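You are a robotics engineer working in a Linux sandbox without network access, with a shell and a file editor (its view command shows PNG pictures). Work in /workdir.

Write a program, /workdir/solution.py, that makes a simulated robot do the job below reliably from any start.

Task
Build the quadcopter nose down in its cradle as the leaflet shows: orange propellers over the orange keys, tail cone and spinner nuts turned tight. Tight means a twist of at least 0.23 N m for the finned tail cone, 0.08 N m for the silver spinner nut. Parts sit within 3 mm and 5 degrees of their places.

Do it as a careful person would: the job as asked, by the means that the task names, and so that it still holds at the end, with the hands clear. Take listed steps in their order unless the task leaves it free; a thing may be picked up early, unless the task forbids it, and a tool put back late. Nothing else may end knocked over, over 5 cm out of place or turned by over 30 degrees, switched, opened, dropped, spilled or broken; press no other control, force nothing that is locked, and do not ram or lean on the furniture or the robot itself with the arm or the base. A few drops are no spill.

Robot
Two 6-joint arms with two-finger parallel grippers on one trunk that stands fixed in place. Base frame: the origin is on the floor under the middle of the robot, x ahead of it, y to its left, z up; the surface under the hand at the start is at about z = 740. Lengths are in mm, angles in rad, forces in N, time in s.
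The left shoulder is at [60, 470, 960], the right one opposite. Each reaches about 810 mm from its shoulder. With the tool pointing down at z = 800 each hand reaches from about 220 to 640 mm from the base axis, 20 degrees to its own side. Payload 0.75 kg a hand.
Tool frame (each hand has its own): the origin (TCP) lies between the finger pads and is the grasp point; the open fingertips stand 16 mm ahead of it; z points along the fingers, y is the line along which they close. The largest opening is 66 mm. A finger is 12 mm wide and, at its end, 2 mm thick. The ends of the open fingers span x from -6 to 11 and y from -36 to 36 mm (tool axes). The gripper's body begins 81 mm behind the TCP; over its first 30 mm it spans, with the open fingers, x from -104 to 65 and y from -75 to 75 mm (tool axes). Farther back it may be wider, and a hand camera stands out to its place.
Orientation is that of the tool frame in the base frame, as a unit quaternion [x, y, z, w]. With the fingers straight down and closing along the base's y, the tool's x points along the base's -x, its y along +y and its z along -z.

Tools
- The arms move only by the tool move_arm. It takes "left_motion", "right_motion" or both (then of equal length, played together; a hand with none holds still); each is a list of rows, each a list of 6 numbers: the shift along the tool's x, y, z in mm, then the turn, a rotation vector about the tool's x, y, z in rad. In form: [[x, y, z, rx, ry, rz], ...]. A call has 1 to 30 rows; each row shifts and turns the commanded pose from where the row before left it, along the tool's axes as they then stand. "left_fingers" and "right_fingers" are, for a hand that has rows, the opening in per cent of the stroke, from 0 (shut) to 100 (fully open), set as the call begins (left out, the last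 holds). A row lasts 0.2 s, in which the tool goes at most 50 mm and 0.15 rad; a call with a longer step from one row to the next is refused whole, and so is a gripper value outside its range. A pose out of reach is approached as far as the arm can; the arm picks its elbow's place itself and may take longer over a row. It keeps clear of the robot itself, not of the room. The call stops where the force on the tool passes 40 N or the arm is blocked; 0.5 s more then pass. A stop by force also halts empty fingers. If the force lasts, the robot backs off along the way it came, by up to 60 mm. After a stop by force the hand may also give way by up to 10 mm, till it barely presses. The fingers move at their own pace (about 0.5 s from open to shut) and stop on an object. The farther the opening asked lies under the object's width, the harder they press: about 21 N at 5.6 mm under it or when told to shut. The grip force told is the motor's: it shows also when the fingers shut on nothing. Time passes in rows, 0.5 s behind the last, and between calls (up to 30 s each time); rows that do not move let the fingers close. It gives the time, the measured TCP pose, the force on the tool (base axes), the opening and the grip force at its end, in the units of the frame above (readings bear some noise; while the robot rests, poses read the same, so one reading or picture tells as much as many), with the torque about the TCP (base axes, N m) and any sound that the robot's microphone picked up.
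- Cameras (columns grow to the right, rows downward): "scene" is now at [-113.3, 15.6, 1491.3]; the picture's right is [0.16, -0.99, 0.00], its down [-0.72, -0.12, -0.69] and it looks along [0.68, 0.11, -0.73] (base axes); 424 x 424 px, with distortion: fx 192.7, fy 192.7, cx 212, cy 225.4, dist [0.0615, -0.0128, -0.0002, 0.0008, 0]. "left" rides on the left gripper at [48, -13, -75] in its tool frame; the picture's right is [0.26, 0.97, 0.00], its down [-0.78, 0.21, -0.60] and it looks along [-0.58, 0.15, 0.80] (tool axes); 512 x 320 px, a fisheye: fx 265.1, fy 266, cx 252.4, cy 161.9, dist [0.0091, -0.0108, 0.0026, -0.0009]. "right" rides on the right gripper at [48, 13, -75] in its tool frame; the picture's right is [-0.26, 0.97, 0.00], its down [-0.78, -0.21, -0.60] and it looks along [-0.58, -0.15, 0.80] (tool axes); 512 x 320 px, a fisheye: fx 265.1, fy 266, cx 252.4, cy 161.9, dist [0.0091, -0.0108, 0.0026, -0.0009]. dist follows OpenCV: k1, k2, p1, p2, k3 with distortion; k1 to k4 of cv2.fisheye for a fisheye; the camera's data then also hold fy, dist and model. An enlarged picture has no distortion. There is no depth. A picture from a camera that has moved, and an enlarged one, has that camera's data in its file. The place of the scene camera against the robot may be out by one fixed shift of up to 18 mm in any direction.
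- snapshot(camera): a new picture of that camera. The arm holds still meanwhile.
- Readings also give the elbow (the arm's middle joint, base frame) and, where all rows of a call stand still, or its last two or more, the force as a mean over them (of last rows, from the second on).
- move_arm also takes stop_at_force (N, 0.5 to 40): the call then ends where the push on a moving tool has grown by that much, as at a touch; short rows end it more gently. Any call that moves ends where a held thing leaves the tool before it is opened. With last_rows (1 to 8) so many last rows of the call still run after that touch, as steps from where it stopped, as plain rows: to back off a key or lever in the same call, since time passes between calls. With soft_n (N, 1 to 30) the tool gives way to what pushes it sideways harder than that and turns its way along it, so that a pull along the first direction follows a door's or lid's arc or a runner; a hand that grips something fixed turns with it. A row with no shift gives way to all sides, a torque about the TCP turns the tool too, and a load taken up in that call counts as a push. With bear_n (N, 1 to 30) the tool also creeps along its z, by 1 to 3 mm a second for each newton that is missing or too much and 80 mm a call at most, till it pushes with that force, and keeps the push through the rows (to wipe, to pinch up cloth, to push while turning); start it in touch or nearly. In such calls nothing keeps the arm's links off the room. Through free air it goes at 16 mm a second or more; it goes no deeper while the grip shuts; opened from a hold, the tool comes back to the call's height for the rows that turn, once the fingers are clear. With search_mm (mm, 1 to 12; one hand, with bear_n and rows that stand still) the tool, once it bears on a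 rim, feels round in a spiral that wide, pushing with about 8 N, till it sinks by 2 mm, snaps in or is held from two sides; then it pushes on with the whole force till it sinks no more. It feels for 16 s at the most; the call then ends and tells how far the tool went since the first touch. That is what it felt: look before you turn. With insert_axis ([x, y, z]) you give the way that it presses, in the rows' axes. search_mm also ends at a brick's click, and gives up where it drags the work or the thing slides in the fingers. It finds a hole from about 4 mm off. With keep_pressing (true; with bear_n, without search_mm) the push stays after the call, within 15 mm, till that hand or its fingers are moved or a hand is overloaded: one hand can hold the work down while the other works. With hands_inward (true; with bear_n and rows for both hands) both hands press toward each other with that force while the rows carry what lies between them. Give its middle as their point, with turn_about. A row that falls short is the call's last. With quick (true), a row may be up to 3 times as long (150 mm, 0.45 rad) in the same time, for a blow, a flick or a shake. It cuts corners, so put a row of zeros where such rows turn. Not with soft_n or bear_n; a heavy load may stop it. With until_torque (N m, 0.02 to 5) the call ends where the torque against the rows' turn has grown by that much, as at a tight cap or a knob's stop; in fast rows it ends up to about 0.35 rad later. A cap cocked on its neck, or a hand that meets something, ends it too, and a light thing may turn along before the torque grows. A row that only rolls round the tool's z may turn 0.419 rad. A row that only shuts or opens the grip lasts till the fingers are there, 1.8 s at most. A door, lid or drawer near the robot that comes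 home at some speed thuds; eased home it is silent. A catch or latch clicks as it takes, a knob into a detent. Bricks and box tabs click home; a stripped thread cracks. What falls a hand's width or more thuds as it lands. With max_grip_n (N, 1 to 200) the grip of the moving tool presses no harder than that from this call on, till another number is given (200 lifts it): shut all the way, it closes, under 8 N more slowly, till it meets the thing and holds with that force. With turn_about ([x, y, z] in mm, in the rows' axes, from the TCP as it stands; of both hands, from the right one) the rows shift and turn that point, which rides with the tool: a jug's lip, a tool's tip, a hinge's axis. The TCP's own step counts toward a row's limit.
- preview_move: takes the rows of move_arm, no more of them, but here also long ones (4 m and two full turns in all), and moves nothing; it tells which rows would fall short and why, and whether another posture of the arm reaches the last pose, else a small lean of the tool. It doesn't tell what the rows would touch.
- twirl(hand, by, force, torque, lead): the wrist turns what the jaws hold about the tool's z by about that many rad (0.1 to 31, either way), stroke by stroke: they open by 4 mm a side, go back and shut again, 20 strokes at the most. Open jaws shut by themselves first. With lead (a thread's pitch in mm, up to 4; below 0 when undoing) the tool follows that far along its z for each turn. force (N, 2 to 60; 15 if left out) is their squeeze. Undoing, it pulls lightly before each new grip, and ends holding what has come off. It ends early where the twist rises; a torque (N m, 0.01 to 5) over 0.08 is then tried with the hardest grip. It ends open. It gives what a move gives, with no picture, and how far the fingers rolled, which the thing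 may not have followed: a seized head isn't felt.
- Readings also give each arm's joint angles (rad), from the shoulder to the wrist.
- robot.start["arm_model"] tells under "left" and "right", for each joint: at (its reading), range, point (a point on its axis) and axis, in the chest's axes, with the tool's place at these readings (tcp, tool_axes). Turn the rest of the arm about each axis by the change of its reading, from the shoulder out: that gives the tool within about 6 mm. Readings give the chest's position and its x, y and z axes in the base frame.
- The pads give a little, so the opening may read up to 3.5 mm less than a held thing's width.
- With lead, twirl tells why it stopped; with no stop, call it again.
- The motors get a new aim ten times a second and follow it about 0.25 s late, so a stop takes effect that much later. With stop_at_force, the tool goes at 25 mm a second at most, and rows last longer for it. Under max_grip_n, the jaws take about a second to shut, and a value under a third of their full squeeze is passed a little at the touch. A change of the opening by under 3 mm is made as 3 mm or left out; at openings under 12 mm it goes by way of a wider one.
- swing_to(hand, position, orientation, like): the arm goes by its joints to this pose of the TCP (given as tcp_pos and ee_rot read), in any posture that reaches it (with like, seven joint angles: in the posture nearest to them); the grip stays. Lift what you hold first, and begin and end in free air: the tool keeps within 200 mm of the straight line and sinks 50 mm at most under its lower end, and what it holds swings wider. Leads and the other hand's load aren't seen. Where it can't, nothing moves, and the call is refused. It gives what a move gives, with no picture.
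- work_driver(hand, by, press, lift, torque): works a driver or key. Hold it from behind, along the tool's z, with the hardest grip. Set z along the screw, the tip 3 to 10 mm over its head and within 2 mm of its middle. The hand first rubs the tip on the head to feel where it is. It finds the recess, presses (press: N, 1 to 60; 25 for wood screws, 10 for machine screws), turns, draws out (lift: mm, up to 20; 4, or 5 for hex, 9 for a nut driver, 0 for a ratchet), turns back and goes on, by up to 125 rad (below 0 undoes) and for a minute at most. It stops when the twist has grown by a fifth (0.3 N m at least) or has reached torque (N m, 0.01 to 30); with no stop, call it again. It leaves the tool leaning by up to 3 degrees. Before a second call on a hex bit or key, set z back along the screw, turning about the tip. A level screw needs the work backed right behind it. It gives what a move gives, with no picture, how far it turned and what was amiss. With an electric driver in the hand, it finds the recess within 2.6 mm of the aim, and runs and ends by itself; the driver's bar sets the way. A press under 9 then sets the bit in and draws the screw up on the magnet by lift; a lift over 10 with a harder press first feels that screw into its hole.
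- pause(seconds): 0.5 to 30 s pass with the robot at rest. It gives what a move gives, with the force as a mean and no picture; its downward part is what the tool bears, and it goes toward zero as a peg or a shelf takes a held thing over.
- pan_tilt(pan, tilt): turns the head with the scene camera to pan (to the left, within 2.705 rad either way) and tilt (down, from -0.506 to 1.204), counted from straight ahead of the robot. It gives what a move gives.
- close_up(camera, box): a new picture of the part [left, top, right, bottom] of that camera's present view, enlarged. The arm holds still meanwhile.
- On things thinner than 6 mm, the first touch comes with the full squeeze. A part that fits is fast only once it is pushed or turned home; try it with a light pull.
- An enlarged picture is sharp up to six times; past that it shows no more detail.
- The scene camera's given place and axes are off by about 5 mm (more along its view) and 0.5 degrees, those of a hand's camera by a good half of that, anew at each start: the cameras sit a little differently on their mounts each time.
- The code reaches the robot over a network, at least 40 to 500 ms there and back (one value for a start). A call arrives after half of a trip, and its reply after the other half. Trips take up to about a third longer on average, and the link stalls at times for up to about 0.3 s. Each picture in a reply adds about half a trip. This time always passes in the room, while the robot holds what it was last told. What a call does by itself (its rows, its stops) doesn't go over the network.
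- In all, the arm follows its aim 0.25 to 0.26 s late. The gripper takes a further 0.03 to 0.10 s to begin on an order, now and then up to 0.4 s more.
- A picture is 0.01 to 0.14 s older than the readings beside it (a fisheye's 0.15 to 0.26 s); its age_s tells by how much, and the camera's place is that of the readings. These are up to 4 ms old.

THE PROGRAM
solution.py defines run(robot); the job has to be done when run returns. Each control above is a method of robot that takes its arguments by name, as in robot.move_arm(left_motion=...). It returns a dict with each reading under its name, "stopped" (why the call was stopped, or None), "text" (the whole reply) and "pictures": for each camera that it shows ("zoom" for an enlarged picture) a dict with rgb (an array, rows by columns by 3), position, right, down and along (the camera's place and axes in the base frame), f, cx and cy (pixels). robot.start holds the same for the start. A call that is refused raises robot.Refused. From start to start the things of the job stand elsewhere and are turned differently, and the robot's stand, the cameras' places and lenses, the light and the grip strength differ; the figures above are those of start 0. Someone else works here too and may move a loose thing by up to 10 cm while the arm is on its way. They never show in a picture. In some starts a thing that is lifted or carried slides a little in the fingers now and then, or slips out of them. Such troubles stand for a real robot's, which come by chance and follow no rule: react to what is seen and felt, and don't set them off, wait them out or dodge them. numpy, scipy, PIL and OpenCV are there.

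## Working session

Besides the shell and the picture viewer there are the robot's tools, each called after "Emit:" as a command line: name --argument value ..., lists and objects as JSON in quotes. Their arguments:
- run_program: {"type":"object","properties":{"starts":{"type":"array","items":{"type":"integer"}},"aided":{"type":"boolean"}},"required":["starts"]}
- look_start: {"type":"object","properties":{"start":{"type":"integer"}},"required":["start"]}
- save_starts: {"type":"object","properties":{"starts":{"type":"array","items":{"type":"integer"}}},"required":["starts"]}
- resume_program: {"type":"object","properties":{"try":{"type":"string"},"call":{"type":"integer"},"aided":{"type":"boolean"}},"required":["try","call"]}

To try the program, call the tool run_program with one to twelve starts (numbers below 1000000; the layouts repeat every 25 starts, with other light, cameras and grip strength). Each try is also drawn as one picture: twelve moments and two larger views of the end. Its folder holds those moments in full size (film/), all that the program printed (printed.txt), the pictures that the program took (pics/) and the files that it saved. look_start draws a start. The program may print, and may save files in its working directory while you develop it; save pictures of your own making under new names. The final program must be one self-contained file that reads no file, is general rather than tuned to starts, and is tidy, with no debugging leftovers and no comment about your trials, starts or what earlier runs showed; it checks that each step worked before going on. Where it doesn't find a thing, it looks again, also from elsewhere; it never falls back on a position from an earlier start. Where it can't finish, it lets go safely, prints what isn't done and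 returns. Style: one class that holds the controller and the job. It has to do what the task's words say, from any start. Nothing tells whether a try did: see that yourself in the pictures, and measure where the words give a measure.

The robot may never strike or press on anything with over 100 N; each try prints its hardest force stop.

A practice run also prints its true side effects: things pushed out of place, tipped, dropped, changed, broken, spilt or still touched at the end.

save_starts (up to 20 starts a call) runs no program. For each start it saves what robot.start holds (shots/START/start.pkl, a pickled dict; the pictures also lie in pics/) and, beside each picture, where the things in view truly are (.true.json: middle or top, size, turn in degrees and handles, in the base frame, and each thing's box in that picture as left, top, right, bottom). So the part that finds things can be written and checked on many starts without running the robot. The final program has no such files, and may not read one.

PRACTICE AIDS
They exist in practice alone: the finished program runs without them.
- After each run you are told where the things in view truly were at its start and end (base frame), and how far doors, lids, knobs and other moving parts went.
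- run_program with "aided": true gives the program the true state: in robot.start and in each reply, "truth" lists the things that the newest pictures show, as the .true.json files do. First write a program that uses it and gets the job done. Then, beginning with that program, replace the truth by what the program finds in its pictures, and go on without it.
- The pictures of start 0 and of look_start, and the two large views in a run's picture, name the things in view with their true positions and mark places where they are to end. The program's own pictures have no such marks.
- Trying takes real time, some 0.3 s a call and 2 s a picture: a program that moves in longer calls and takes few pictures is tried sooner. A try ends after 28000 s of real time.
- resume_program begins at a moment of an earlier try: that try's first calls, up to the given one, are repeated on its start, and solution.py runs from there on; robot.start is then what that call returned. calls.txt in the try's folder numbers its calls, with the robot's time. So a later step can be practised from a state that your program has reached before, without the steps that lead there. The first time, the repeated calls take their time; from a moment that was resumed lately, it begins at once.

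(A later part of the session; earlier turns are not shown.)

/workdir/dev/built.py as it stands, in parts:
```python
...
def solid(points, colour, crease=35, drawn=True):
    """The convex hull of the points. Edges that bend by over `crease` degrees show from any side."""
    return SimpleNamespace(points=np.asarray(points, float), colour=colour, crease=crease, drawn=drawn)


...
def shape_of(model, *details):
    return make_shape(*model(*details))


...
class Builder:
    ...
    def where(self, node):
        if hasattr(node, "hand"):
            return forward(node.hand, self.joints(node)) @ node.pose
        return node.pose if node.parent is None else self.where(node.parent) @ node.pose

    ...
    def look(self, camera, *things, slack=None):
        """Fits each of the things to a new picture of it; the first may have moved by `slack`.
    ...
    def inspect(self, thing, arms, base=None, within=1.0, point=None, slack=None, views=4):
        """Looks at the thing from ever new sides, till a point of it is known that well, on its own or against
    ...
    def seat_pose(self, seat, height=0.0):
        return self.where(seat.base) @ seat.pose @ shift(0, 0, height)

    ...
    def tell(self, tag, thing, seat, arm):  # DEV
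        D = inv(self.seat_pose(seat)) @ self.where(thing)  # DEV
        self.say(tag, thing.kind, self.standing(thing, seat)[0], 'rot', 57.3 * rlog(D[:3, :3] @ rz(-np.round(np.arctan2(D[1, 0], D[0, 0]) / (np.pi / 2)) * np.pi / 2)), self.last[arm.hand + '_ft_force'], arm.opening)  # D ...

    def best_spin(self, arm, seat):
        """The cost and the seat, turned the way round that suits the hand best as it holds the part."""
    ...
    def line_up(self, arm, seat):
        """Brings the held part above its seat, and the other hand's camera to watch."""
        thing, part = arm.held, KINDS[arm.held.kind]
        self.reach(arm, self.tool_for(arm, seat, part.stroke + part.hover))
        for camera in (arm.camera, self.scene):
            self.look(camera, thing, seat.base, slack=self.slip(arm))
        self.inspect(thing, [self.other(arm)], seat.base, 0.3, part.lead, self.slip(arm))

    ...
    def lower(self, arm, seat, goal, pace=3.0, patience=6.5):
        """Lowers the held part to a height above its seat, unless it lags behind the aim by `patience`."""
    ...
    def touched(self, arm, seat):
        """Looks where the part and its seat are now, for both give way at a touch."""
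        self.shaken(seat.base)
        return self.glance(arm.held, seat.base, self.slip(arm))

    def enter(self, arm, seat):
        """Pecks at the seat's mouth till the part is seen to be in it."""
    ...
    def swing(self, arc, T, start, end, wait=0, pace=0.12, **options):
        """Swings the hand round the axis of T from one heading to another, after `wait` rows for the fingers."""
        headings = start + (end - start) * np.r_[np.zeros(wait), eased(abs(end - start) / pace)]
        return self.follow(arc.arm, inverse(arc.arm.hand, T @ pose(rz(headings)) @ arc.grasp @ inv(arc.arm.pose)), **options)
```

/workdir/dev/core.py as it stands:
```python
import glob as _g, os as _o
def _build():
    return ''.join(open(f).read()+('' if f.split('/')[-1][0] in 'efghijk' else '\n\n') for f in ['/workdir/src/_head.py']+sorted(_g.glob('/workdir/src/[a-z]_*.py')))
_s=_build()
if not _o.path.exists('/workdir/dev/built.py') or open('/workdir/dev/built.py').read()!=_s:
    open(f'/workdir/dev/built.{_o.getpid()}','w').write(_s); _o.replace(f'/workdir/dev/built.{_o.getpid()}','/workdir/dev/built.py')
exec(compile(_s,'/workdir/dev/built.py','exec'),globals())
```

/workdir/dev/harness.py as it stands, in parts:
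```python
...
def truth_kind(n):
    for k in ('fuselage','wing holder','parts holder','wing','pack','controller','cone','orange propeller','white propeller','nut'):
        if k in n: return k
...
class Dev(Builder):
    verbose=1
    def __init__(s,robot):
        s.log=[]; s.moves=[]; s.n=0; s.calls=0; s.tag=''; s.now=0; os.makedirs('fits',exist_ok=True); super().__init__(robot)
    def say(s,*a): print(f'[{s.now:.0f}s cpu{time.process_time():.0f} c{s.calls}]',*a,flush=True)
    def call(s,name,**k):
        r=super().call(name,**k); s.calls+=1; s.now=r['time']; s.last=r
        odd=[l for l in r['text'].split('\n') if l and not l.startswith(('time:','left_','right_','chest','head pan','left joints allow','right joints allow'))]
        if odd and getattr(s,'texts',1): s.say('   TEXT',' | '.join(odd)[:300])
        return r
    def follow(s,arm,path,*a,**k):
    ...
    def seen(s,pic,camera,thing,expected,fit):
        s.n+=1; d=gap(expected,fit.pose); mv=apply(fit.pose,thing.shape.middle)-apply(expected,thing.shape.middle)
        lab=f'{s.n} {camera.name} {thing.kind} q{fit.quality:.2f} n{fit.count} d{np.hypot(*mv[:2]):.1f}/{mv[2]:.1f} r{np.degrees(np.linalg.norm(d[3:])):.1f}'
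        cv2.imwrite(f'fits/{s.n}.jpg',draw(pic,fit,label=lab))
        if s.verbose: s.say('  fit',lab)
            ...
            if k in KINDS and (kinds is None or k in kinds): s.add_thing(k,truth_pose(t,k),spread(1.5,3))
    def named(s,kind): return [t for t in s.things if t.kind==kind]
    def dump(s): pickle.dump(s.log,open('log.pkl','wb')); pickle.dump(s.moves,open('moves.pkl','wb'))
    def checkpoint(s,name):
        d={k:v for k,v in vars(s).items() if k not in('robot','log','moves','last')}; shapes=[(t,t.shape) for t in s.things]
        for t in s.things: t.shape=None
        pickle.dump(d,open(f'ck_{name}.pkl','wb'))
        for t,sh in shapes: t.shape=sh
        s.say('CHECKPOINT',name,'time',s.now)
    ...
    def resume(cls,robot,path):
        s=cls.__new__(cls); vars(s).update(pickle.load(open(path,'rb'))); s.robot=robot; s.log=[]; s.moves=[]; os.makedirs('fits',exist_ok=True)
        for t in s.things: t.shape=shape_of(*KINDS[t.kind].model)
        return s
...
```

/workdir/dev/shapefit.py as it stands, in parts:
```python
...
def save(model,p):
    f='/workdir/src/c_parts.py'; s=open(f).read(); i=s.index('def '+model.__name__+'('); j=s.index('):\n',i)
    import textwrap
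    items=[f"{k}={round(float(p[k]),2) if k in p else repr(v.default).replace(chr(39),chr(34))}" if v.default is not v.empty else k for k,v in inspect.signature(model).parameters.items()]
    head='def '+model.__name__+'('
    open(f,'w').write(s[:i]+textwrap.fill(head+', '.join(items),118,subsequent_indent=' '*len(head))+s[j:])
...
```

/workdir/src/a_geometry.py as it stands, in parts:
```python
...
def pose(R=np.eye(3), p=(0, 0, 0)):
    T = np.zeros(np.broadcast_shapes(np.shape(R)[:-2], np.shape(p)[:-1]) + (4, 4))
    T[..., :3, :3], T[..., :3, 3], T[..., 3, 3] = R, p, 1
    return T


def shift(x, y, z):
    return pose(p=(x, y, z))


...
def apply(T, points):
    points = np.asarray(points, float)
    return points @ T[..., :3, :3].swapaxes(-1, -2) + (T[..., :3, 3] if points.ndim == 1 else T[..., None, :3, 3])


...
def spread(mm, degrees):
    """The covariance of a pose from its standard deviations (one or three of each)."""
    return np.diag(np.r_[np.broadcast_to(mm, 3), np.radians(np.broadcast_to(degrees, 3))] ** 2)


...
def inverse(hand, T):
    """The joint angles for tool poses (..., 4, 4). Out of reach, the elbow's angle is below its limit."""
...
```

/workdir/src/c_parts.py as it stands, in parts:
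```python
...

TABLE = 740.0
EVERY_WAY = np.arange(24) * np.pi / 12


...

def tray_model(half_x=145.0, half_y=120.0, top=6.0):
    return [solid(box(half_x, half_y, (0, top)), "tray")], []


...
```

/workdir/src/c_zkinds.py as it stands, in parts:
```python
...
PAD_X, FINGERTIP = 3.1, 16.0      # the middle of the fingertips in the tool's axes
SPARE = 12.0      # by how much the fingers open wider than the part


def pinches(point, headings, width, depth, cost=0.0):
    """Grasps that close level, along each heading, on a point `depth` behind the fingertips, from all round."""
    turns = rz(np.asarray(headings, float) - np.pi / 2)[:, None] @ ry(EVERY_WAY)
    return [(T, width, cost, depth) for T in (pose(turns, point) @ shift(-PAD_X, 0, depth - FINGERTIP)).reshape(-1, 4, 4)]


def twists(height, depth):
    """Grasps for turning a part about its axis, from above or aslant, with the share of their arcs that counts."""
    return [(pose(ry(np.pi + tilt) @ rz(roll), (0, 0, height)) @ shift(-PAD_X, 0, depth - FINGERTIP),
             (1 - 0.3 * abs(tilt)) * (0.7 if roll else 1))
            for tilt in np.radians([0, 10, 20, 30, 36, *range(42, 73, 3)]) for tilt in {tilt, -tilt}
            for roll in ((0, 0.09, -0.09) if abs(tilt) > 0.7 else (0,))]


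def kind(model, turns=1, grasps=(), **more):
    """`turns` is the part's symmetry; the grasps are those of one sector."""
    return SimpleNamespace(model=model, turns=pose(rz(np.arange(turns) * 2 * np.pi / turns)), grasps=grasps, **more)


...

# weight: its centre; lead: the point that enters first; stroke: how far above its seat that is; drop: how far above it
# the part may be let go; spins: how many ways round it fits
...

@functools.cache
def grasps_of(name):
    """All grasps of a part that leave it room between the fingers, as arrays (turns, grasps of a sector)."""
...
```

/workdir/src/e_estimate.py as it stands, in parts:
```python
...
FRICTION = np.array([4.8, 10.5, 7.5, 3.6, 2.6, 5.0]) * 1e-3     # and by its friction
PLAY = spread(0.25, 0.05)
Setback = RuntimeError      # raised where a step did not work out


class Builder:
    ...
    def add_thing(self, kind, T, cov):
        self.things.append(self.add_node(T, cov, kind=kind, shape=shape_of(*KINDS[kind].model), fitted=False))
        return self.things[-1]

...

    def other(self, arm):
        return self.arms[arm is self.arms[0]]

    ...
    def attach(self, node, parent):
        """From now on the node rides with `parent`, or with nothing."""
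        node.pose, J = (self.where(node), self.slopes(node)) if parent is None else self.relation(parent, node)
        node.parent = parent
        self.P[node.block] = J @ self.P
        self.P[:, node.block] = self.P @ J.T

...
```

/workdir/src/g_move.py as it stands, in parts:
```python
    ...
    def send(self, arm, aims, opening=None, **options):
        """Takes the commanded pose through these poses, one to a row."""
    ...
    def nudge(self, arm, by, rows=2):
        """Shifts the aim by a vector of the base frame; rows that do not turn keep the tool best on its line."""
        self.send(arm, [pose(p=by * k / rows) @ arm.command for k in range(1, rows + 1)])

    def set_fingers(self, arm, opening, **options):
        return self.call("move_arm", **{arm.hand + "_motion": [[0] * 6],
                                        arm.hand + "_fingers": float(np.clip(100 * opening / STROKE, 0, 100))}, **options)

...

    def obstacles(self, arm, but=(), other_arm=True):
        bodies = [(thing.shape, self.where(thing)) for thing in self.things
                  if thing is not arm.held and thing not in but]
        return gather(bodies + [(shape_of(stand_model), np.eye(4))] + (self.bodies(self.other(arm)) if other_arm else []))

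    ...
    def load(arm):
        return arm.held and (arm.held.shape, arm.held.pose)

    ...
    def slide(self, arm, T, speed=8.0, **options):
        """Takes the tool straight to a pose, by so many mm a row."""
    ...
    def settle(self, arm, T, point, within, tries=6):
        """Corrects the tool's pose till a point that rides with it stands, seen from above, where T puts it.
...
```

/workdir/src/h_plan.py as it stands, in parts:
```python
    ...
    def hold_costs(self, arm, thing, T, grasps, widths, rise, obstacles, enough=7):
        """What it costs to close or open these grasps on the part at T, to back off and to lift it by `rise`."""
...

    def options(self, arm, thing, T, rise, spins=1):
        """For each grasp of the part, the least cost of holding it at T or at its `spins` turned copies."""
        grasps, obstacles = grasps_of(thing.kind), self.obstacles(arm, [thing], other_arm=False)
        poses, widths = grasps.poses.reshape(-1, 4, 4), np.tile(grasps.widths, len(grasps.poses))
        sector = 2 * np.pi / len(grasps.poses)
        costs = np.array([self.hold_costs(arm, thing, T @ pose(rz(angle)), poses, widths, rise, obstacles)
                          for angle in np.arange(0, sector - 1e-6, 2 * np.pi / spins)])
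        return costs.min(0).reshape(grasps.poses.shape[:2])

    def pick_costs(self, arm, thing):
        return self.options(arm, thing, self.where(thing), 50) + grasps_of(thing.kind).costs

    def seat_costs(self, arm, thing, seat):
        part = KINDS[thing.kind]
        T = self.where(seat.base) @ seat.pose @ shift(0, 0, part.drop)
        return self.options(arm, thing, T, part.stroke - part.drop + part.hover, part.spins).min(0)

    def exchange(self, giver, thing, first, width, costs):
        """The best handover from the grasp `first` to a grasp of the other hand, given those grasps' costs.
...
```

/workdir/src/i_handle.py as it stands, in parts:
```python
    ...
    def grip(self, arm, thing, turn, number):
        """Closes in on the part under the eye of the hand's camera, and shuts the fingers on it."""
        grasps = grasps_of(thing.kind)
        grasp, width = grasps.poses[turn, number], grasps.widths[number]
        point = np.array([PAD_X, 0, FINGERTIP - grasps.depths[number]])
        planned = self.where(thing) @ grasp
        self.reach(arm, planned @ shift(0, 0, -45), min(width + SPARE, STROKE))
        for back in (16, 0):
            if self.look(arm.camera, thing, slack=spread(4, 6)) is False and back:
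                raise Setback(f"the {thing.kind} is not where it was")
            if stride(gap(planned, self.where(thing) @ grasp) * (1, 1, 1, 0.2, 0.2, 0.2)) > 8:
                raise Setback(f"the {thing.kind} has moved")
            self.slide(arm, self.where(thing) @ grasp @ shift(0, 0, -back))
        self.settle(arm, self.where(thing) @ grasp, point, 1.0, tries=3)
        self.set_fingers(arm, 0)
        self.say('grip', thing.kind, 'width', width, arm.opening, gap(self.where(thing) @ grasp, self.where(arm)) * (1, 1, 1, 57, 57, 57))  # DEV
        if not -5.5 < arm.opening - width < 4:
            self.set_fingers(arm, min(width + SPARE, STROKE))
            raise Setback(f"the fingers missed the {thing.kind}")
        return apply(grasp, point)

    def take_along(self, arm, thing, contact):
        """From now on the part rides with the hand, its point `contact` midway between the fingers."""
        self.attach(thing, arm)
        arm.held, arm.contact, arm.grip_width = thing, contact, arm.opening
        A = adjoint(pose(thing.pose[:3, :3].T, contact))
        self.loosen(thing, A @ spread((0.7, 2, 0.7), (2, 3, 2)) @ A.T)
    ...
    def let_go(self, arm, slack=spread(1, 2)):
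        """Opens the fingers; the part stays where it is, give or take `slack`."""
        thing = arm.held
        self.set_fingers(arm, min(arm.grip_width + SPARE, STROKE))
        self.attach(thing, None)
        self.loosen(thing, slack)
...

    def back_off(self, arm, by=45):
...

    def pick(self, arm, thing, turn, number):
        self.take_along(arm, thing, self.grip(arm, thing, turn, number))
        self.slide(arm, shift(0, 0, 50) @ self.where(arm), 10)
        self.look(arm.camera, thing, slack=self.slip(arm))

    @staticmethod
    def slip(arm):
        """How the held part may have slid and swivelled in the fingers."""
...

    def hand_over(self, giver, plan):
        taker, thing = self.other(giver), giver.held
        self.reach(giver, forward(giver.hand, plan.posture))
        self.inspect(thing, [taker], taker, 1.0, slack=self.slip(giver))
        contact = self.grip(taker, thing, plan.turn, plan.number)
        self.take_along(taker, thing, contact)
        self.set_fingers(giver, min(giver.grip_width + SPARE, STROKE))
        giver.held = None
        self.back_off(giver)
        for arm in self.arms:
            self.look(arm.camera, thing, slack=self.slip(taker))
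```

```bash
cd /workdir; cat > solution.py <<'E'
import sys; sys.path.insert(0,'/workdir/dev')
from harness import *
@guarded
def run(robot,box):
    b=Dev.resume(robot,'/workdir/runs/029_start0/ck_nut_low.pkl'); box.append(b); L,R=b.arms; b.verbose=0; b.keep=0
    n=[t for t in b.things if t.kind=='nut' and t.parent is not None][0]; part=KINDS['nut']; seat=b.seat; wing=seat.base
    def truth():
        r=robot.close_up(camera='right',box=[100,0,420,320]); b.calls+=1
        return [t['yaw'] for t in r['truth'] if t['centre'][2]>900 and t['centre'][1]<100]
    arc=b.arc; G=arc.grasp; h=0.5; print(G[:3,2],np.degrees([arc.start,arc.end]))
    at=lambda a,h:b.seat_pose(seat,h)@pose(rz(a))@G
    def head():
        D=inv(b.seat_pose(seat))@b.where(L)@inv(G); return arc.start-(arc.start-np.arctan2(D[1,0],D[0,0])+.3)%(2*np.pi)+.3
    a0=arc.start-.9; T=b.seat_pose(seat,h)
    def roll(by,rows=1,**k):
        return b.send(L,[L.command@pose(rz(by*(i+1)/rows)) for i in range(rows)],**k)
    for name,op,sg in (('open',24,1),('shut',0,1),('shut',0,1)):
        b.swing(arc,T,head(),a0,2,opening=24); b.settle(L,at(a0,h),(PAD_X,0,13),.8,3); b.set_fingers(L,op); out=[]; q0=inverse('left',L.read)[5]
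        for k in range(14):
            r=roll(.02*sg); out.append((r['left_wrist_torque'][2],1e3*(inverse('left',L.command)[5]-inverse('left',L.read)[5])))
        print(name,b.last['left_gripper_force'],L.opening,np.array(out).T,truth())
    for op in (24,0):
      for tq in (.02,.04,.06,.08,.12,.16):
        b.swing(arc,T,head(),a0,2,opening=24); b.settle(L,at(a0,h),(PAD_X,0,13),.8,3); b.set_fingers(L,op); b.texts=0
        try: b.swing(arc,T,a0,a0-.5,0,.04,free=False,until_torque=tq); x=''
        except Setback as e: x=str(e)[26:80]
        print(op,tq,round(np.degrees(a0-head())),x,truth())
E
```

```text
(no output)
```

Emit:
resume_program --try "029_start0" --call 630 --aided true

```text
start 0: the program ran to its end; ended at 968 s after 114 calls; force stops 0; side effects: tq nut1 is still touched; picture: runs/031_start0/film.png
truly, at the start (base frame, mm): keyed fuselage middle [483.0, -61.0, 832.0], turned -90.0 degrees; green slim pack middle [548.0, 71.0, 770.0], turned 57.0 degrees; round controller middle [372.0, 56.0, 753.0], turned -172.0 degrees; motor wing middle [306.0, 296.0, 775.0], turned -82.0 degrees; orange propeller middle [353.0, -62.0, 761.0], turned -70.0 degrees; motor wing middle [594.0, 470.0, 777.0], turned 45.0 degrees; white propeller middle [354.0, -169.0, 761.0], turned -70.0 degrees; motor wing middle [513.0, 271.0, 775.0], turned -178.0 degrees; orange propeller middle [403.0, -62.0, 761.0], turned -70.0 degrees; motor wing middle [542.0, 173.0, 775.0], turned 101.0 degrees; white propeller middle [404.0, -169.0, 761.0], turned -70.0 degrees; finned tail cone middle [676.0, -133.0, 775.0], turned -110.0 degrees; silver spinner nut middle [599.0, -335.0, 749.0], turned -121.0 degrees; silver spinner nut middle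 [319.0, 125.0, 749.0], turned -112.0 degrees; silver spinner nut middle [400.0, -314.0, 749.0], turned 31.0 degrees; silver spinner nut middle [413.0, -254.0, 755.0], turned -63.0 degrees
truly, at the end (base frame, mm): keyed fuselage middle [441.0, 150.0, 838.0], turned 90.0 degrees; green slim pack middle [548.0, 70.0, 770.0], turned 56.0 degrees; round controller middle [372.0, 56.0, 753.0], turned -172.0 degrees; motor wing middle [371.0, 151.0, 915.0], turned 180.0 degrees; orange propeller middle [353.0, -62.0, 761.0], turned -70.0 degrees; motor wing middle [438.0, 81.0, 915.0], turned -93.0 degrees; white propeller middle [354.0, -169.0, 761.0], turned -70.0 degrees; motor wing middle [441.0, 220.0, 914.0], turned 90.0 degrees; orange propeller middle [437.0, 46.0, 946.0], turned -140.0 degrees; motor wing middle [596.0, 120.0, 752.0], turned -167.0 degrees; white propeller middle [404.0, -168.0, 761.0], turned -70.0 degrees; finned tail cone middle [676.0, -133.0, 775.0], turned -110.0 degrees; silver spinner nut middle [599.0, -335.0, 749.0], turned -121.0 degrees; silver spinner nut middle [436.0, 45.0, 958.0], turned 61.0 degrees; silver spinner nut middle [400.0, -314.0, 749.0], turned 31.0 degrees; silver spinner nut middle [413.0, -254.0, 755.0], turned -63.0 degrees
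[ 0.34  0.   -0.94] [327.5 177.5]
open 0.1 24.1 [[  0.05   0.07   0.06   0.05   0.02   0.06   0.02   0.     0.02   0.     0.04   0.03   0.01   0.07]
 [ -7.16 -12.57 -10.05  -4.59  -8.28  -8.93  -0.98  -7.46  -7.91  -6.34  -7.97  -8.1   -6.1   -7.15]] [-90.0, -138.0, 64.0]
shut 21.6 15.0 [[  0.14   0.17   0.12   0.16   0.16   0.14   0.15   0.12   0.16   0.09   0.11   0.07   0.06   0.06]
 [-11.35 -10.67 -16.92 -16.34 -16.68 -15.17 -16.78 -10.48  -7.04 -14.57 -10.33 -10.85  -7.31 -15.55]] [-90.0, -138.0, 65.0]
shut 21.0 15.0 [[  0.1    0.16   0.14   0.16   0.17   0.13   0.12   0.13   0.07   0.09   0.06   0.09   0.07   0.06]
 [ -8.49 -16.77 -12.09 -13.05 -15.29 -10.01 -11.2  -11.95 -10.5  -10.09  -9.16 -10.72 -12.62  -8.29]] [-91.0, -138.0, 64.0]
24 0.02 29  [-91.0, -138.0, 64.0]
24 0.04 29  [-91.0, -138.0, 64.0]
24 0.06 28  [-91.0, -138.0, 64.0]
24 0.08 29  [-91.0, -138.0, 64.0]
24 0.12 29  [-91.0, -138.0, 64.0]
24 0.16 29  [-91.0, -138.0, 64.0]
0 0.02 29  [-94.0, -142.0, 60.0]
0 0.04 1 stopped in row 4 (left hand): the torque grew by the a [-91.0, -139.0, 63.0]
0 0.06 28  [-94.0, -141.0, 61.0]
0 0.08 28  [-93.0, -141.0, 61.0]
0 0.12 29  [-93.0, -141.0, 61.0]
0 0.16 29  [-93.0, -140.0, 61.0]
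```

```bash
cd /workdir; python - <<'E'
s=open('solution.py').read()
s=s[:s.index("    for name,op,sg in")]+'''    for name,op,sg in (('open',24,-1),('shut',0,-1),('shut',0,-1),('shut',0,1),('shut',0,1),('shut',0,1),('shut',0,-1)):
        b.swing(arc,T,head(),a0,2,opening=24); b.settle(L,at(a0,h),(PAD_X,0,13),.8,3); b.set_fingers(L,op); out=[]; y=[]
        for k in range(12):
            r=roll(.03*sg); out.append(np.dot(r['left_wrist_torque'],L.read[:3,2])); t=truth(); y.append(int(t[2]-t[0]))
        print(name,sg,np.array(out),y)
'''
open('solution.py','w').write(s)
E
```

```text
(no output)
```

Emit:
resume_program --try "029_start0" --call 630 --aided true

```text
start 0: the program ran to its end; ended at 931 s after 182 calls; force stops 0; side effects: tq nut1 is still touched; picture: runs/032_start0/film.png
truly, at the start (base frame, mm): keyed fuselage middle [483.0, -61.0, 832.0], turned -90.0 degrees; green slim pack middle [548.0, 71.0, 770.0], turned 57.0 degrees; round controller middle [372.0, 56.0, 753.0], turned -172.0 degrees; motor wing middle [306.0, 296.0, 775.0], turned -82.0 degrees; orange propeller middle [353.0, -62.0, 761.0], turned -70.0 degrees; motor wing middle [594.0, 470.0, 777.0], turned 45.0 degrees; white propeller middle [354.0, -169.0, 761.0], turned -70.0 degrees; motor wing middle [513.0, 271.0, 775.0], turned -178.0 degrees; orange propeller middle [403.0, -62.0, 761.0], turned -70.0 degrees; motor wing middle [542.0, 173.0, 775.0], turned 101.0 degrees; white propeller middle [404.0, -169.0, 761.0], turned -70.0 degrees; finned tail cone middle [676.0, -133.0, 775.0], turned -110.0 degrees; silver spinner nut middle [599.0, -335.0, 749.0], turned -121.0 degrees; silver spinner nut middle [319.0, 125.0, 749.0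], turned -112.0 degrees; silver spinner nut middle [400.0, -314.0, 749.0], turned 31.0 degrees; silver spinner nut middle [413.0, -254.0, 755.0], turned -63.0 degrees
truly, at the end (base frame, mm): keyed fuselage middle [440.0, 150.0, 838.0], turned 89.0 degrees; green slim pack middle [548.0, 70.0, 770.0], turned 56.0 degrees; round controller middle [372.0, 56.0, 753.0], turned -172.0 degrees; motor wing middle [369.0, 150.0, 914.0], turned 179.0 degrees; orange propeller middle [353.0, -62.0, 761.0], turned -70.0 degrees; motor wing middle [439.0, 79.0, 914.0], turned -90.0 degrees; white propeller middle [354.0, -169.0, 761.0], turned -70.0 degrees; motor wing middle [440.0, 218.0, 916.0], turned 89.0 degrees; orange propeller middle [438.0, 43.0, 944.0], turned -138.0 degrees; motor wing middle [596.0, 120.0, 752.0], turned -167.0 degrees; white propeller middle [404.0, -168.0, 761.0], turned -70.0 degrees; finned tail cone middle [676.0, -133.0, 775.0], turned -110.0 degrees; silver spinner nut middle [599.0, -335.0, 749.0], turned -121.0 degrees; silver spinner nut middle [438.0, 43.0, 957.0], turned 64.0 degrees; silver spinner nut middle [400.0, -314.0, 749.0], turned 31.0 degrees; silver spinner nut middle [413.0, -254.0, 755.0], turned -63.0 degrees
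[ 0.34  0.   -0.94] [327.5 177.5]
open -1 [0.03 0.03 0.03 0.03 0.06 0.03 0.05 0.07 0.01 0.02 0.03 0.05] [154, 154, 154, 154, 154, 154, 154, 154, 154, 154, 154, 154]
shut -1 [0.12 0.11 0.12 0.15 0.1  0.14 0.13 0.11 0.06 0.06 0.1  0.07] [155, 155, 155, 154, 155, 154, 155, 155, 154, 155, 154, 155]
shut -1 [0.07 0.15 0.14 0.08 0.12 0.14 0.13 0.1  0.13 0.07 0.08 0.11] [154, 155, 155, 155, 155, 155, 155, 155, 155, 155, 155, 155]
shut 1 [-0.15 -0.18 -0.16 -0.17 -0.16 -0.12 -0.15 -0.12 -0.08 -0.09 -0.08 -0.11] [154, 155, 155, 155, 155, 155, 155, 155, 154, 155, 154, 155]
shut 1 [-0.13 -0.14 -0.18 -0.12 -0.11 -0.13 -0.14 -0.13 -0.16 -0.11 -0.09 -0.12] [154, 155, 154, 154, 155, 154, 155, 155, 155, 154, 155, 154]
shut 1 [-0.12 -0.17 -0.13 -0.14 -0.13 -0.12 -0.11 -0.1  -0.03 -0.07 -0.06 -0.11] [154, 155, 154, 155, 155, 155, 155, 155, 155, 155, 155, 154]
shut -1 [0.14 0.13 0.1  0.13 0.1  0.12 0.14 0.06 0.12 0.06 0.1  0.13] [155, 154, 155, 155, 155, 155, 155, 155, 155, 155, 154, 154]
```

```bash
cd /workdir/dev; export OPENBLAS_NUM_THREADS=1; cat > t16.py <<'E'
from harness import *
import json,glob,collections
for k in ('wing','nut','cone','controller','pack','orange propeller','fuselage'):
    sh=shape_of(*KINDS[k].model); P=np.vstack([h.points for h in sh.hulls]); H=ConvexHull(P); w=np.array(KINDS[k].weight,float); out=[]
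    for s,e in zip(H.simplices,H.equations):
        p=w-e[:3]*(e[:3]@w+e[3]); A=P[s]; l=np.linalg.lstsq(np.r_[A.T,np.ones((1,3))],np.r_[p,1],rcond=None)[0]
        if l.min()>-0.02: out.append(tuple(np.round(e[:3],3)+0)+(round(-(e[:3]@w+e[3]),1),))
    out=sorted(set(out),key=lambda e:e[2]); print(k,[tuple(map(float,o)) for o in out if k in('wing',) or (o[0]>=0 and o[1]>=0)][:14])
D=collections.defaultdict(list)
for n in range(25):
    s=pickle.load(open(f'/workdir/shots/{n}/start.pkl','rb')); seen={}
    for f in glob.glob(f'/workdir/shots/{n}/pics/*.true.json'):
        for t in json.load(open(f))['things']: seen[tuple(t.get('centre',t.get('middle',())))]=t
    for c,t in seen.items(): D[truth_kind(t['name']) or t['name']].append((round(t.get('tilt',0)),round(c[2])))
for k,v in D.items(): print(k,sorted(collections.Counter(v).items()))
E
python t16.py
```

```text
wing [(0.15, -0.015, -0.989, 35.7), (0.15, 0.015, -0.989, 35.7), (0.15, 0.0, -0.989, 35.7), (-0.092, -0.996, 0.0, 12.5), (-1.0, 0.0, 0.0, 66.6), (-0.092, 0.996, 0.0, 12.5), (-0.354, 0.0, 0.935, 28.2)]
nut [(0.0, 0.0, -1.0, 7.0), (0.471, 0.882, 0.0, 8.0), (0.995, 0.098, 0.0, 8.0), (0.098, 0.995, 0.0, 8.0), (0.957, 0.29, 0.0, 8.0), (0.882, 0.471, 0.0, 8.0), (0.773, 0.634, 0.0, 8.0), (0.29, 0.957, 0.0, 8.0), (0.634, 0.773, 0.0, 8.0), (0.738, 0.606, 0.297, 8.3), (0.842, 0.45, 0.297, 8.3), (0.914, 0.277, 0.297, 8.3), (0.606, 0.738, 0.297, 8.3), (0.277, 0.914, 0.297, 8.3)]
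cone [(0.0, 0.0, -1.0, 25.0), (0.062, 0.951, -0.304, 34.0), (0.951, 0.062, -0.304, 34.0), (0.953, 0.0, -0.303, 34.0), (0.0, 0.953, -0.303, 34.0), (0.705, 0.705, -0.084, 29.7), (0.0, 0.0, 1.0, 44.8)]
controller [(0.0, 0.0, -1.0, 10.0), (0.897, 0.442, 0.0, 23.0), (0.065, 0.998, 0.0, 23.0), (0.831, 0.556, 0.0, 23.0), (0.998, 0.065, 0.0, 23.0), (0.195, 0.981, 0.0, 23.0), (0.947, 0.321, 0.0, 23.0), (0.659, 0.752, 0.0, 23.0), (0.752, 0.659, 0.0, 23.0), (0.442, 0.897, 0.0, 23.0), (0.981, 0.195, 0.0, 23.0), (0.556, 0.831, 0.0, 23.0), (0.321, 0.947, 0.0, 23.0), (0.639, 0.729, 0.245, 22.5)]
pack [(0.0, 0.0, -1.0, 30.0), (0.707, 0.707, 0.0, 19.8), (1.0, 0.0, 0.0, 15.2), (0.0, 1.0, 0.0, 15.2), (0.0, 0.0, 1.0, 31.3)]
orange propeller [(0.0, 0.0, -1.0, 3.0), (0.008, 1.0, 0.0, 6.8), (1.0, 0.0, 0.0, 38.1), (0.0, 0.0, 1.0, 3.2)]
fuselage [(0.0, 0.0, -1.0, 92.0), (1.0, 0.0, 0.0, 33.1), (0.195, 0.981, 0.001, 28.0), (0.659, 0.752, 0.001, 28.0), (0.752, 0.659, 0.001, 28.0), (0.79, 0.613, 0.001, 28.1), (0.442, 0.897, 0.001, 28.0), (0.556, 0.831, 0.001, 28.0), (0.065, 0.998, 0.001, 28.0), (0.321, 0.947, 0.001, 28.0), (0.0, 0.0, 1.0, 80.0)]
fuselage [((180, 832), 25)]
pack [((0, 770), 17), ((0, 776), 5), ((10, 773), 1), ((15, 773), 1), ((90, 755), 1)]
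controller [((0, 753), 15), ((0, 759), 7), ((15, 756), 1), ((15, 757), 1), ((16, 758), 1)]
wing [((0, 787), 1), ((4, 778), 3), ((4, 785), 2), ((9, 775), 57), ((9, 780), 1), ((13, 777), 11), ((14, 778), 2), ((14, 784), 1), ((77, 757), 1), ((78, 757), 1), ((79, 766), 1), ((82, 753), 1), ((83, 756), 1), ((85, 752), 3), ((85, 757), 2), ((85, 758), 4), ((85, 763), 1), ((86, 763), 1), ((87, 754), 2), ((90, 755), 1), ((91, 763), 1), ((92, 762), 1), ((99, 759), 1)]
orange propeller [((0, 761), 50)]
white propeller [((0, 761), 50)]
cone [((0, 775), 11), ((0, 781), 4), ((7, 778), 3), ((8, 778), 1), ((8, 779), 1), ((9, 779), 3), ((10, 779), 1), ((12, 780), 1)]
nut [((0, 749), 64), ((0, 755), 19), ((0, 757), 1), ((90, 747), 3)]
wing holder [((0, 755), 3)]
parts holder [((0, 752), 10)]
```

```bash
cd /workdir; ls runs/029_start0/pics | tail -12; python - <<'E'
import cv2,glob,numpy as np
fs=sorted(glob.glob('/workdir/runs/029_start0/pics/*zoom*.png')+glob.glob('/workdir/runs/029_start0/pics/*zoom*.jpg'))[-7:]
ims=[cv2.resize((255*(cv2.imread(f)/255.)**.7).astype(np.uint8),(400,400)) for f in fs[:6]]
cv2.imwrite('v/a.png',np.vstack([np.hstack(ims[:3]),np.hstack(ims[3:])]))
E
```

```text
689_zoom.json
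689_zoom.png
690_zoom.json
690_zoom.png
691_zoom.json
691_zoom.png
692_zoom.json
692_zoom.png
693_zoom.json
693_zoom.png
694_zoom.json
694_zoom.png
```

View /workdir/v/a.png

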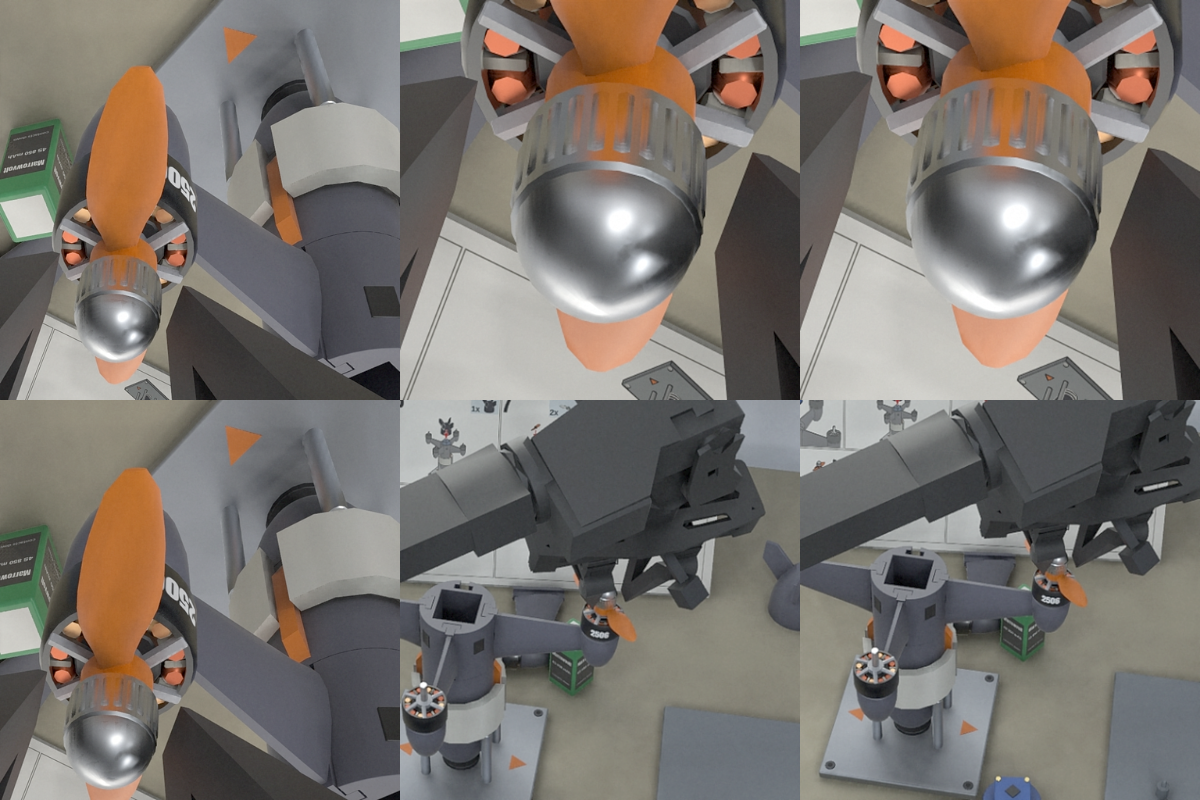

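```bash
cd /workdir; python - <<'E'
p='src/c_zkinds.py'; s=open(p).read()
a=s.index('# weight: its centre'); b=s.index('@functools.cache\ndef grasps_of')
s=s[:a]+'''# weight: its centre; rests: which of its directions may point down on the table, the first being the one to put it
# down in; lead: the point that enters first; stroke: how far above its seat that is; drop: how far above it the part
# is let go; spins: how many ways round it fits; pitch: of its thread
KINDS = {
    "cradle": kind((cradle_model,), 2, rests=[-Z], play=spread(0, 0)),
    "fuselage": kind((fuselage_model,), 2, [g for z in (-16, -32, -70, -108) for g in pinches((0, 0, z), EVERY_WAY[:12], 56, 12)],
                     weight=(0, 0, -80), rests=[Z], lead=(0, 0, -101), stroke=28, drop=2, hover=85, spins=2,
                     play=play((0, 0, -85), (0.2, 0.2, 0.4), 0.7)),
    "wing": kind((wing_model,), 1, pinches((0, 0, 7), EVERY_WAY, 28.8, 8, LOOSE) + pinches((0, 0, -8), EVERY_WAY, 27.6, 8, LOOSE)
                 + [g for x in (-62, -48, -34) for g in pinches((x, 0, -18), EVERY_WAY[6::12], 9, 3)],
                 weight=(-20, 0, -5), rests=[(0.15, 0, -0.989), (-0.092, 0.996, 0), (-0.092, -0.996, 0)],
                 lead=(-84.5, 0, -50.2), stroke=50.2, drop=0, hover=20, spins=1, play=play((-84, 0, -25), 0.4, (0.6, 0.6, 2))),
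    "pack": kind((pack_model,), 4, [g for z in (12, 31, 49, 56) for g in pinches((0, 0, z), [0], 30.4, 5)],
                 weight=(0, 0, 30), rests=[-Z, X, Z], lead=(0, 0, 0), stroke=70, drop=25, hover=20, spins=4),
    "controller": kind((controller_model,), 4, pinches((0, 0, 20), [0], 27.6, 4) + pinches((0, 0, 9.5), EVERY_WAY[:6], 46, 3, LOOSE),
                       weight=(0, 0, 10), rests=[-Z, Z], lead=(0, 0, 0), stroke=8.3, drop=0, hover=20, spins=4),
    "cone": kind((cone_model,), 4, pinches((0, 0, 14), EVERY_WAY[:6], 55.5, 7), weight=(0, 0, 25), rests=[-Z, (1, 1, -0.12)],
                 lead=(0, 0, 0), stroke=26, drop=5, hover=20, spins=24, width=55.5, twists=twists(14, 7)),
    **{colour + " propeller": kind((propeller_model, colour, hand), 2, pinches((0, 0, 3.4), [np.pi / 2], 13.7, 3)
                                   + pinches((0, 0, 6), [np.pi / 2], 13.7, 3, 1.2), weight=(0, 0, 3), rests=[-Z, Z],
                                   lead=(0, 0, 0), stroke=14.3, drop=5, hover=20, spins=24)
       for colour, hand in (("orange", 1), ("white", -1))},
    "nut": kind((nut_model,), 24, pinches((0, 0, 6), [0], 16, 3) + pinches((0, 0, 8), [0], 16, 3, 0.5), weight=(0, 0, 7),
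                rests=[-Z, X], lead=(0, 0, 0), stroke=7.1, drop=4.8, hover=20, spins=24, width=16, twists=twists(7.5, 3), pitch=0.8),
    "tray": kind((tray_model,), 2, rests=[-Z])}


def resting(name, down):
    """The pose of a part that rests on z = 0 with that direction down, and its middle over the origin."""
    shape, R = shape_of(*KINDS[name].model), aim(0, -np.asarray(down), (1, 0.001, 0.001))[:3, :3].T
    return pose(R, np.r_[-R[:2] @ shape.middle, -(shape.corners @ R[2]).min()])


'''+s[b:]
s=s.replace('''SPARE = 12.0      # by how much the fingers open wider than the part
''','''SPARE = 12.0      # by how much the fingers open wider than the part
LOOSE = 1.5      # the cost of a grasp that will do to carry a part, but not to fit it
''')
open(p,'w').write(s)

p='src/h_plan.py'; s=open(p).read()
s=s.replace('''    def options(self, arm, thing, T, rise, spins=1):
        """For each grasp of the part, the least cost of holding it at T or at its `spins` turned copies."""
        grasps, obstacles = grasps_of(thing.kind), self.obstacles(arm, [thing], other_arm=False)
        poses, widths = grasps.poses.reshape(-1, 4, 4), np.tile(grasps.widths, len(grasps.poses))
        sector = 2 * np.pi / len(grasps.poses)
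        costs = np.array([self.hold_costs(arm, thing, T @ pose(rz(angle)), poses, widths, rise, obstacles)
                          for angle in np.arange(0, sector - 1e-6, 2 * np.pi / spins)])
        return costs.min(0).reshape(grasps.poses.shape[:2])

    def pick_costs(self, arm, thing):
        return self.options(arm, thing, self.where(thing), 50) + grasps_of(thing.kind).costs

    def seat_costs(self, arm, thing, seat):
        part = KINDS[thing.kind]
        T = self.where(seat.base) @ seat.pose @ shift(0, 0, part.drop)
        return self.options(arm, thing, T, part.stroke - part.drop + part.hover, part.spins).min(0)
''','''    def options(self, arm, thing, poses, rise=LIFT, ghosts=()):
        """The costs (poses, turns, grasps of a sector) of holding the part at each of the poses."""
        grasps = grasps_of(thing.kind)
        each = np.broadcast_arrays(poses[:, None, None], grasps.poses, grasps.widths[:, None, None])
        T, G, widths = (a.reshape(-1, 4, 4) for a in each)
        costs = self.hold_costs(arm, thing, T, G, widths[:, 0, 0], rise, self.obstacles(arm, [thing], False, ghosts))
        return costs.reshape(each[0].shape[:3])

    def pick_costs(self, thing, ghosts=()):
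        """The costs (arms, turns, grasps of a sector) of picking the part up."""
        return np.array([self.options(arm, thing, self.where(thing)[None], ghosts=ghosts)[0]
                         for arm in self.arms]) + grasps_of(thing.kind).costs

    def seat_costs(self, thing, seat):
        """The costs (arms, grasps of a sector) of fitting the part."""
        part = KINDS[thing.kind]
        poses = self.seat_pose(seat, part.drop) @ pose(rz(np.arange(part.spins // len(part.turns)) * 2 * np.pi / part.spins))
        costs = np.array([self.options(arm, thing, poses, part.stroke - part.drop + part.hover).min((0, 1))
                          for arm in self.arms])
        return np.where(grasps_of(thing.kind).costs < LOOSE, costs, np.inf)

    def free_places(self, thing, count):
        """Poses in which the part would rest on the table or the tray, apart from all else and mostly between the arms."""
        spots = np.c_[self.rng.uniform(245, 560, 1500), self.rng.normal(0, 190, 1500), np.full(1500, TABLE)]
        reach, tray = np.linalg.norm(thing.shape.corners - thing.shape.middle, axis=1).max(), self.named("tray")[0]
        inside = (TRAY[:2] - np.abs(apply(inv(self.where(tray)), spots)[:, :2])).min(1)
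        spots[inside > 0, 2] += TRAY[2]
        around = self.obstacles(self.arms[0], [thing, self.arms[1].held], False)[:, 0]
        around = around[(around[:, 2] > TABLE + TRAY[2] + 1) | (np.abs(inside.max()) < 0)]
        apart = cdist(spots[:, :2], around[:, :2]).min(1)
        spots = spots[(np.abs(inside) > reach + 6) & (apart > reach + 22) & (np.abs(spots[:, 1]) < 480)][:count]
        return (pose(rz(self.rng.uniform(0, 2 * np.pi, len(spots))), spots) @ resting(thing.kind, KINDS[thing.kind].rests[0]))

    def relay(self, thing, final, ghosts=()):
        """Places to put the part down in between, what the rest of the way costs from each, and what it costs from
        each grasp of each arm, given the `final` costs of these."""
        grasps = grasps_of(thing.kind)
        places = self.free_places(thing, np.clip(20000 // grasps.poses[..., 0, 0].size, 25, 150))
        holds = np.array([self.options(arm, thing, places, ghosts=ghosts).min(1) for arm in self.arms])
        costs = np.inf
        for _ in range(2):
            onward = (holds + (np.minimum(final, costs) + grasps.costs)[:, None]).min((0, 2), initial=np.inf) + 2
            costs = (holds + onward[:, None]).min(1, initial=np.inf)
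        return SimpleNamespace(places=places, onward=onward, costs=costs)

    def best_place(self, arm, relay):
        """The cost and the pose of the best of the relay's places for the part, as the hand holds it."""
        thing = arm.held
        poses = (relay.places[:, None] @ KINDS[thing.kind].turns).reshape(-1, 4, 4)
        costs = self.hold_costs(arm, thing, poses, inv(thing.pose), np.full(len(poses), round(arm.grip_width)), LIFT,
                                self.obstacles(arm, other_arm=False)) + np.repeat(relay.onward, len(KINDS[thing.kind].turns))
        return (costs.min(), poses[costs.argmin()]) if len(poses) else (np.inf, None)
''')
s=s.replace("around = around[(around[:, 2] > TABLE + TRAY[2] + 1) | (np.abs(inside.max()) < 0)]","around = around[around[:, 2] > TABLE + TRAY[2] + 1]")
open(p,'w').write(s)

p='src/g_move.py'; s=open(p).read()
s=s.replace('''    def obstacles(self, arm, but=(), other_arm=True):
        bodies = [(thing.shape, self.where(thing)) for thing in self.things
                  if thing is not arm.held and thing not in but]
''','''    def obstacles(self, arm, but=(), other_arm=True, ghosts=()):
        bodies = [(thing.shape, self.where(thing)) for thing in self.things
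                  if thing is not arm.held and thing not in but] + list(ghosts)
''')
open(p,'w').write(s)

p='src/e_estimate.py'; s=open(p).read()
s=s.replace('''PLAY = spread(0.25, 0.05)
''','''PLAY = spread(0.25, 0.05)
LIFT = 50.0
''')
s=s.replace('''    def other(self, arm):''','''    def named(self, kind):
        return [thing for thing in self.things if thing.kind == kind]

    def other(self, arm):''')
open(p,'w').write(s)
p='src/c_parts.py'; s=open(p).read()
s=s.replace('''def tray_model(half_x=145.0, half_y=120.0, top=6.0):
    return [solid(box(half_x, half_y, (0, top)), "tray")], []''','''def tray_model():
    return [solid(box(*TRAY[:2], (0, TRAY[2])), "tray")], []''')
s=s.replace('''TABLE = 740.0
''','''TABLE = 740.0
TRAY = np.array([145.0, 120.0, 6.0])      # half its length and width, and its height
''')
open(p,'w').write(s)

p='src/i_handle.py'; s=open(p).read()
s=s.replace('''        return apply(grasp, point)

    def take_along(self, arm, thing, contact):
        """From now on the part rides with the hand, its point `contact` midway between the fingers."""
        self.attach(thing, arm)
        arm.held, arm.contact, arm.grip_width = thing, contact, arm.opening
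''','''        arm.contact, arm.loose = apply(grasp, point), grasps.costs[number] >= LOOSE

    def take_along(self, arm, thing):
        """From now on the part rides with the hand, the point where it is gripped midway between the fingers."""
        self.attach(thing, arm)
        arm.held, arm.grip_width, contact = thing, arm.opening, arm.contact
''')
s=s.replace('''        self.take_along(arm, thing, self.grip(arm, thing, turn, number))
        self.slide(arm, shift(0, 0, 50) @ self.where(arm), 10)
        self.look(arm.camera, thing, slack=self.slip(arm))
''','''        self.inspect(thing, [arm], within=1.0, slack=spread(4, 6))
        self.grip(arm, thing, turn, number)
        self.take_along(arm, thing)
        self.slide(arm, shift(0, 0, LIFT) @ self.where(arm), 10)
        self.look(arm.camera, thing, slack=self.slip(arm))

    def put_down(self, arm, place):
        thing = arm.held
        self.reach(arm, shift(0, 0, LIFT) @ place @ inv(thing.pose))
        self.look(arm.camera, thing, slack=self.slip(arm))
        self.slide(arm, shift(0, 0, 6) @ place @ inv(thing.pose), 6)
        for _ in range(5):
            height = np.subtract(*(apply(T, thing.shape.corners)[:, 2].min() for T in (self.where(thing), place)))
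            if height > 0.6:
                self.nudge(arm, -max(0.7 * height, 2) * Z)
        self.let_go(arm)
        self.back_off(arm)
        self.look(arm.camera, thing, slack=spread(4, 6))
''')
s=s.replace('''        contact = self.grip(taker, thing, plan.turn, plan.number)
        self.take_along(taker, thing, contact)
''','''        self.grip(taker, thing, plan.turn, plan.number)
        self.take_along(taker, thing)
''')
s+='''    def holder(self, thing):
        return next((arm for arm in self.arms if arm.held is thing), None)

    def pick_for(self, thing, final, relay):
        """Picks the part up with the grasp from which the whole way to its seat costs least."""
        grasps, picks = grasps_of(thing.kind), self.pick_costs(thing)
        picks += self.rng.uniform(0, 0.2 + self.setbacks, picks.shape)
        if not np.isfinite(picks).any():
            raise Setback(f"no hand gets at the {thing.kind}")
        totals = picks + final[:, None]
        for side, arm in enumerate(self.arms):
            order = np.argsort(picks[side].min(0))
            for number in order[:9:2] if totals.min() > picks[side].min() + final[1 - side].min() + 3 else ():
                turn = picks[side, :, number].argmin()
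                if np.isfinite(picks[side, turn, number]):
                    swap = self.exchange(arm, thing, grasps.poses[turn, number], grasps.widths[number], final[1 - side])
                    totals[side, turn, number] = min(totals[side, turn, number], picks[side, turn, number] + swap.cost + 2)
        if totals.min() > picks.min() + final.min() + 8:
            totals = np.minimum(totals, picks + np.minimum(relay().costs, 50)[:, None])
        self.say('pick_for', thing.kind, picks.min((1, 2)), final.min(1), totals.min((1, 2)))  # DEV
        side, turn, number = np.unravel_index(totals.argmin(), totals.shape)
        self.pick(self.arms[side], thing, turn, number)

    def fetch(self, thing, seat):
        """Gets the part into a hand that can fit it as it holds it; by way of the other hand or the table, if need be.

        Gives the arm, and the seat turned the way round that suits it."""
        final = self.seat_costs(thing, seat)
        if not np.isfinite(final).any():
            raise Setback(f"no hand reaches the seat of the {thing.kind}")
        relay = functools.cache(lambda: self.relay(thing, final))
        for _ in range(8):
            if self.holder(thing) is None:
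                self.pick_for(thing, final, relay)
            arm = self.holder(thing)
            cost, turned_seat = self.best_spin(arm, seat)
            self.say('fetch', arm.hand, cost, arm.loose)  # DEV
            if cost < final.min() + 5 and not arm.loose:
                return arm, turned_seat
            onward = final[self.arms.index(self.other(arm))]
            swap = self.exchange(arm, thing, inv(thing.pose), arm.grip_width, onward)
            cost, place = self.best_place(arm, relay()) if swap.cost > final.min() + 8 else (np.inf, None)
            self.say('  swap', swap.cost, 'relay', cost)  # DEV
            if cost < swap.cost:
                self.put_down(arm, place)
                continue
            if np.isinf(swap.cost):
                swap = self.exchange(arm, thing, inv(thing.pose), arm.grip_width, self.rng.uniform(0, 3, len(onward)))
            if np.isinf(swap.cost):
                break
            self.hand_over(arm, swap)
        raise Setback(f"no way is found to hold the {thing.kind} for its seat")

'''
open(p,'w').write(s)
p='dev/harness.py'; s=open(p).read()
s=s.replace("    def named(s,kind): return [t for t in s.things if t.kind==kind]\n","")
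s=s.replace("    verbose=1\n","    verbose=1; setbacks=0\n")
open(p,'w').write(s)
E
tail -c 300 src/i_handle.py; cat > solution.py <<'E'
import sys; sys.path.insert(0,'/workdir/dev')
from harness import *
@guarded
def run(robot,box):
    b=Dev.resume(robot,'/workdir/runs/016_start0/ck_fuselage.pkl'); box.append(b); L,R=b.arms; b.verbose=0; b.keep=0
    print([(t.kind,t.parent and getattr(t.parent,'kind','arm')) for t in b.things if t.kind in('tray','fuselage','leaflet')],L.held,R.held and R.held.kind)
    if not b.named('tray'): b.add_thing('tray',pose(rz(np.pi/2),(395.5,-133,740)),spread(1,1))
    f=b.named('fuselage')[0]; p=b.named('pack')[0]
    seat=SimpleNamespace(base=f,pose=shift(0,0,-70))
    arm,seat=b.fetch(p,seat); print(arm.contact,inv(p.pose)[:3,2])
    b.line_up(arm,seat); b.enter(arm,seat); b.lower(arm,seat,25,8); b.touched(arm,seat); b.tell('low',p,seat,arm)
    b.seat=seat; b.checkpoint('pack_in')
    b.let_go(arm,spread((1,1,20),1)); b.back_off(arm); b.say([t for t in robot.close_up(camera=arm.hand,box=[100,0,420,320])['truth'] if 'pack' in t['name'] or 'fuse' in t['name']]); b.calls+=1
    b.checkpoint('pack')
E
```

```text
t):
                swap = self.exchange(arm, thing, inv(thing.pose), arm.grip_width, self.rng.uniform(0, 3, len(onward)))
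            if np.isinf(swap.cost):
                break
            self.hand_over(arm, swap)
        raise Setback(f"no way is found to hold the {thing.kind} for its seat")
```

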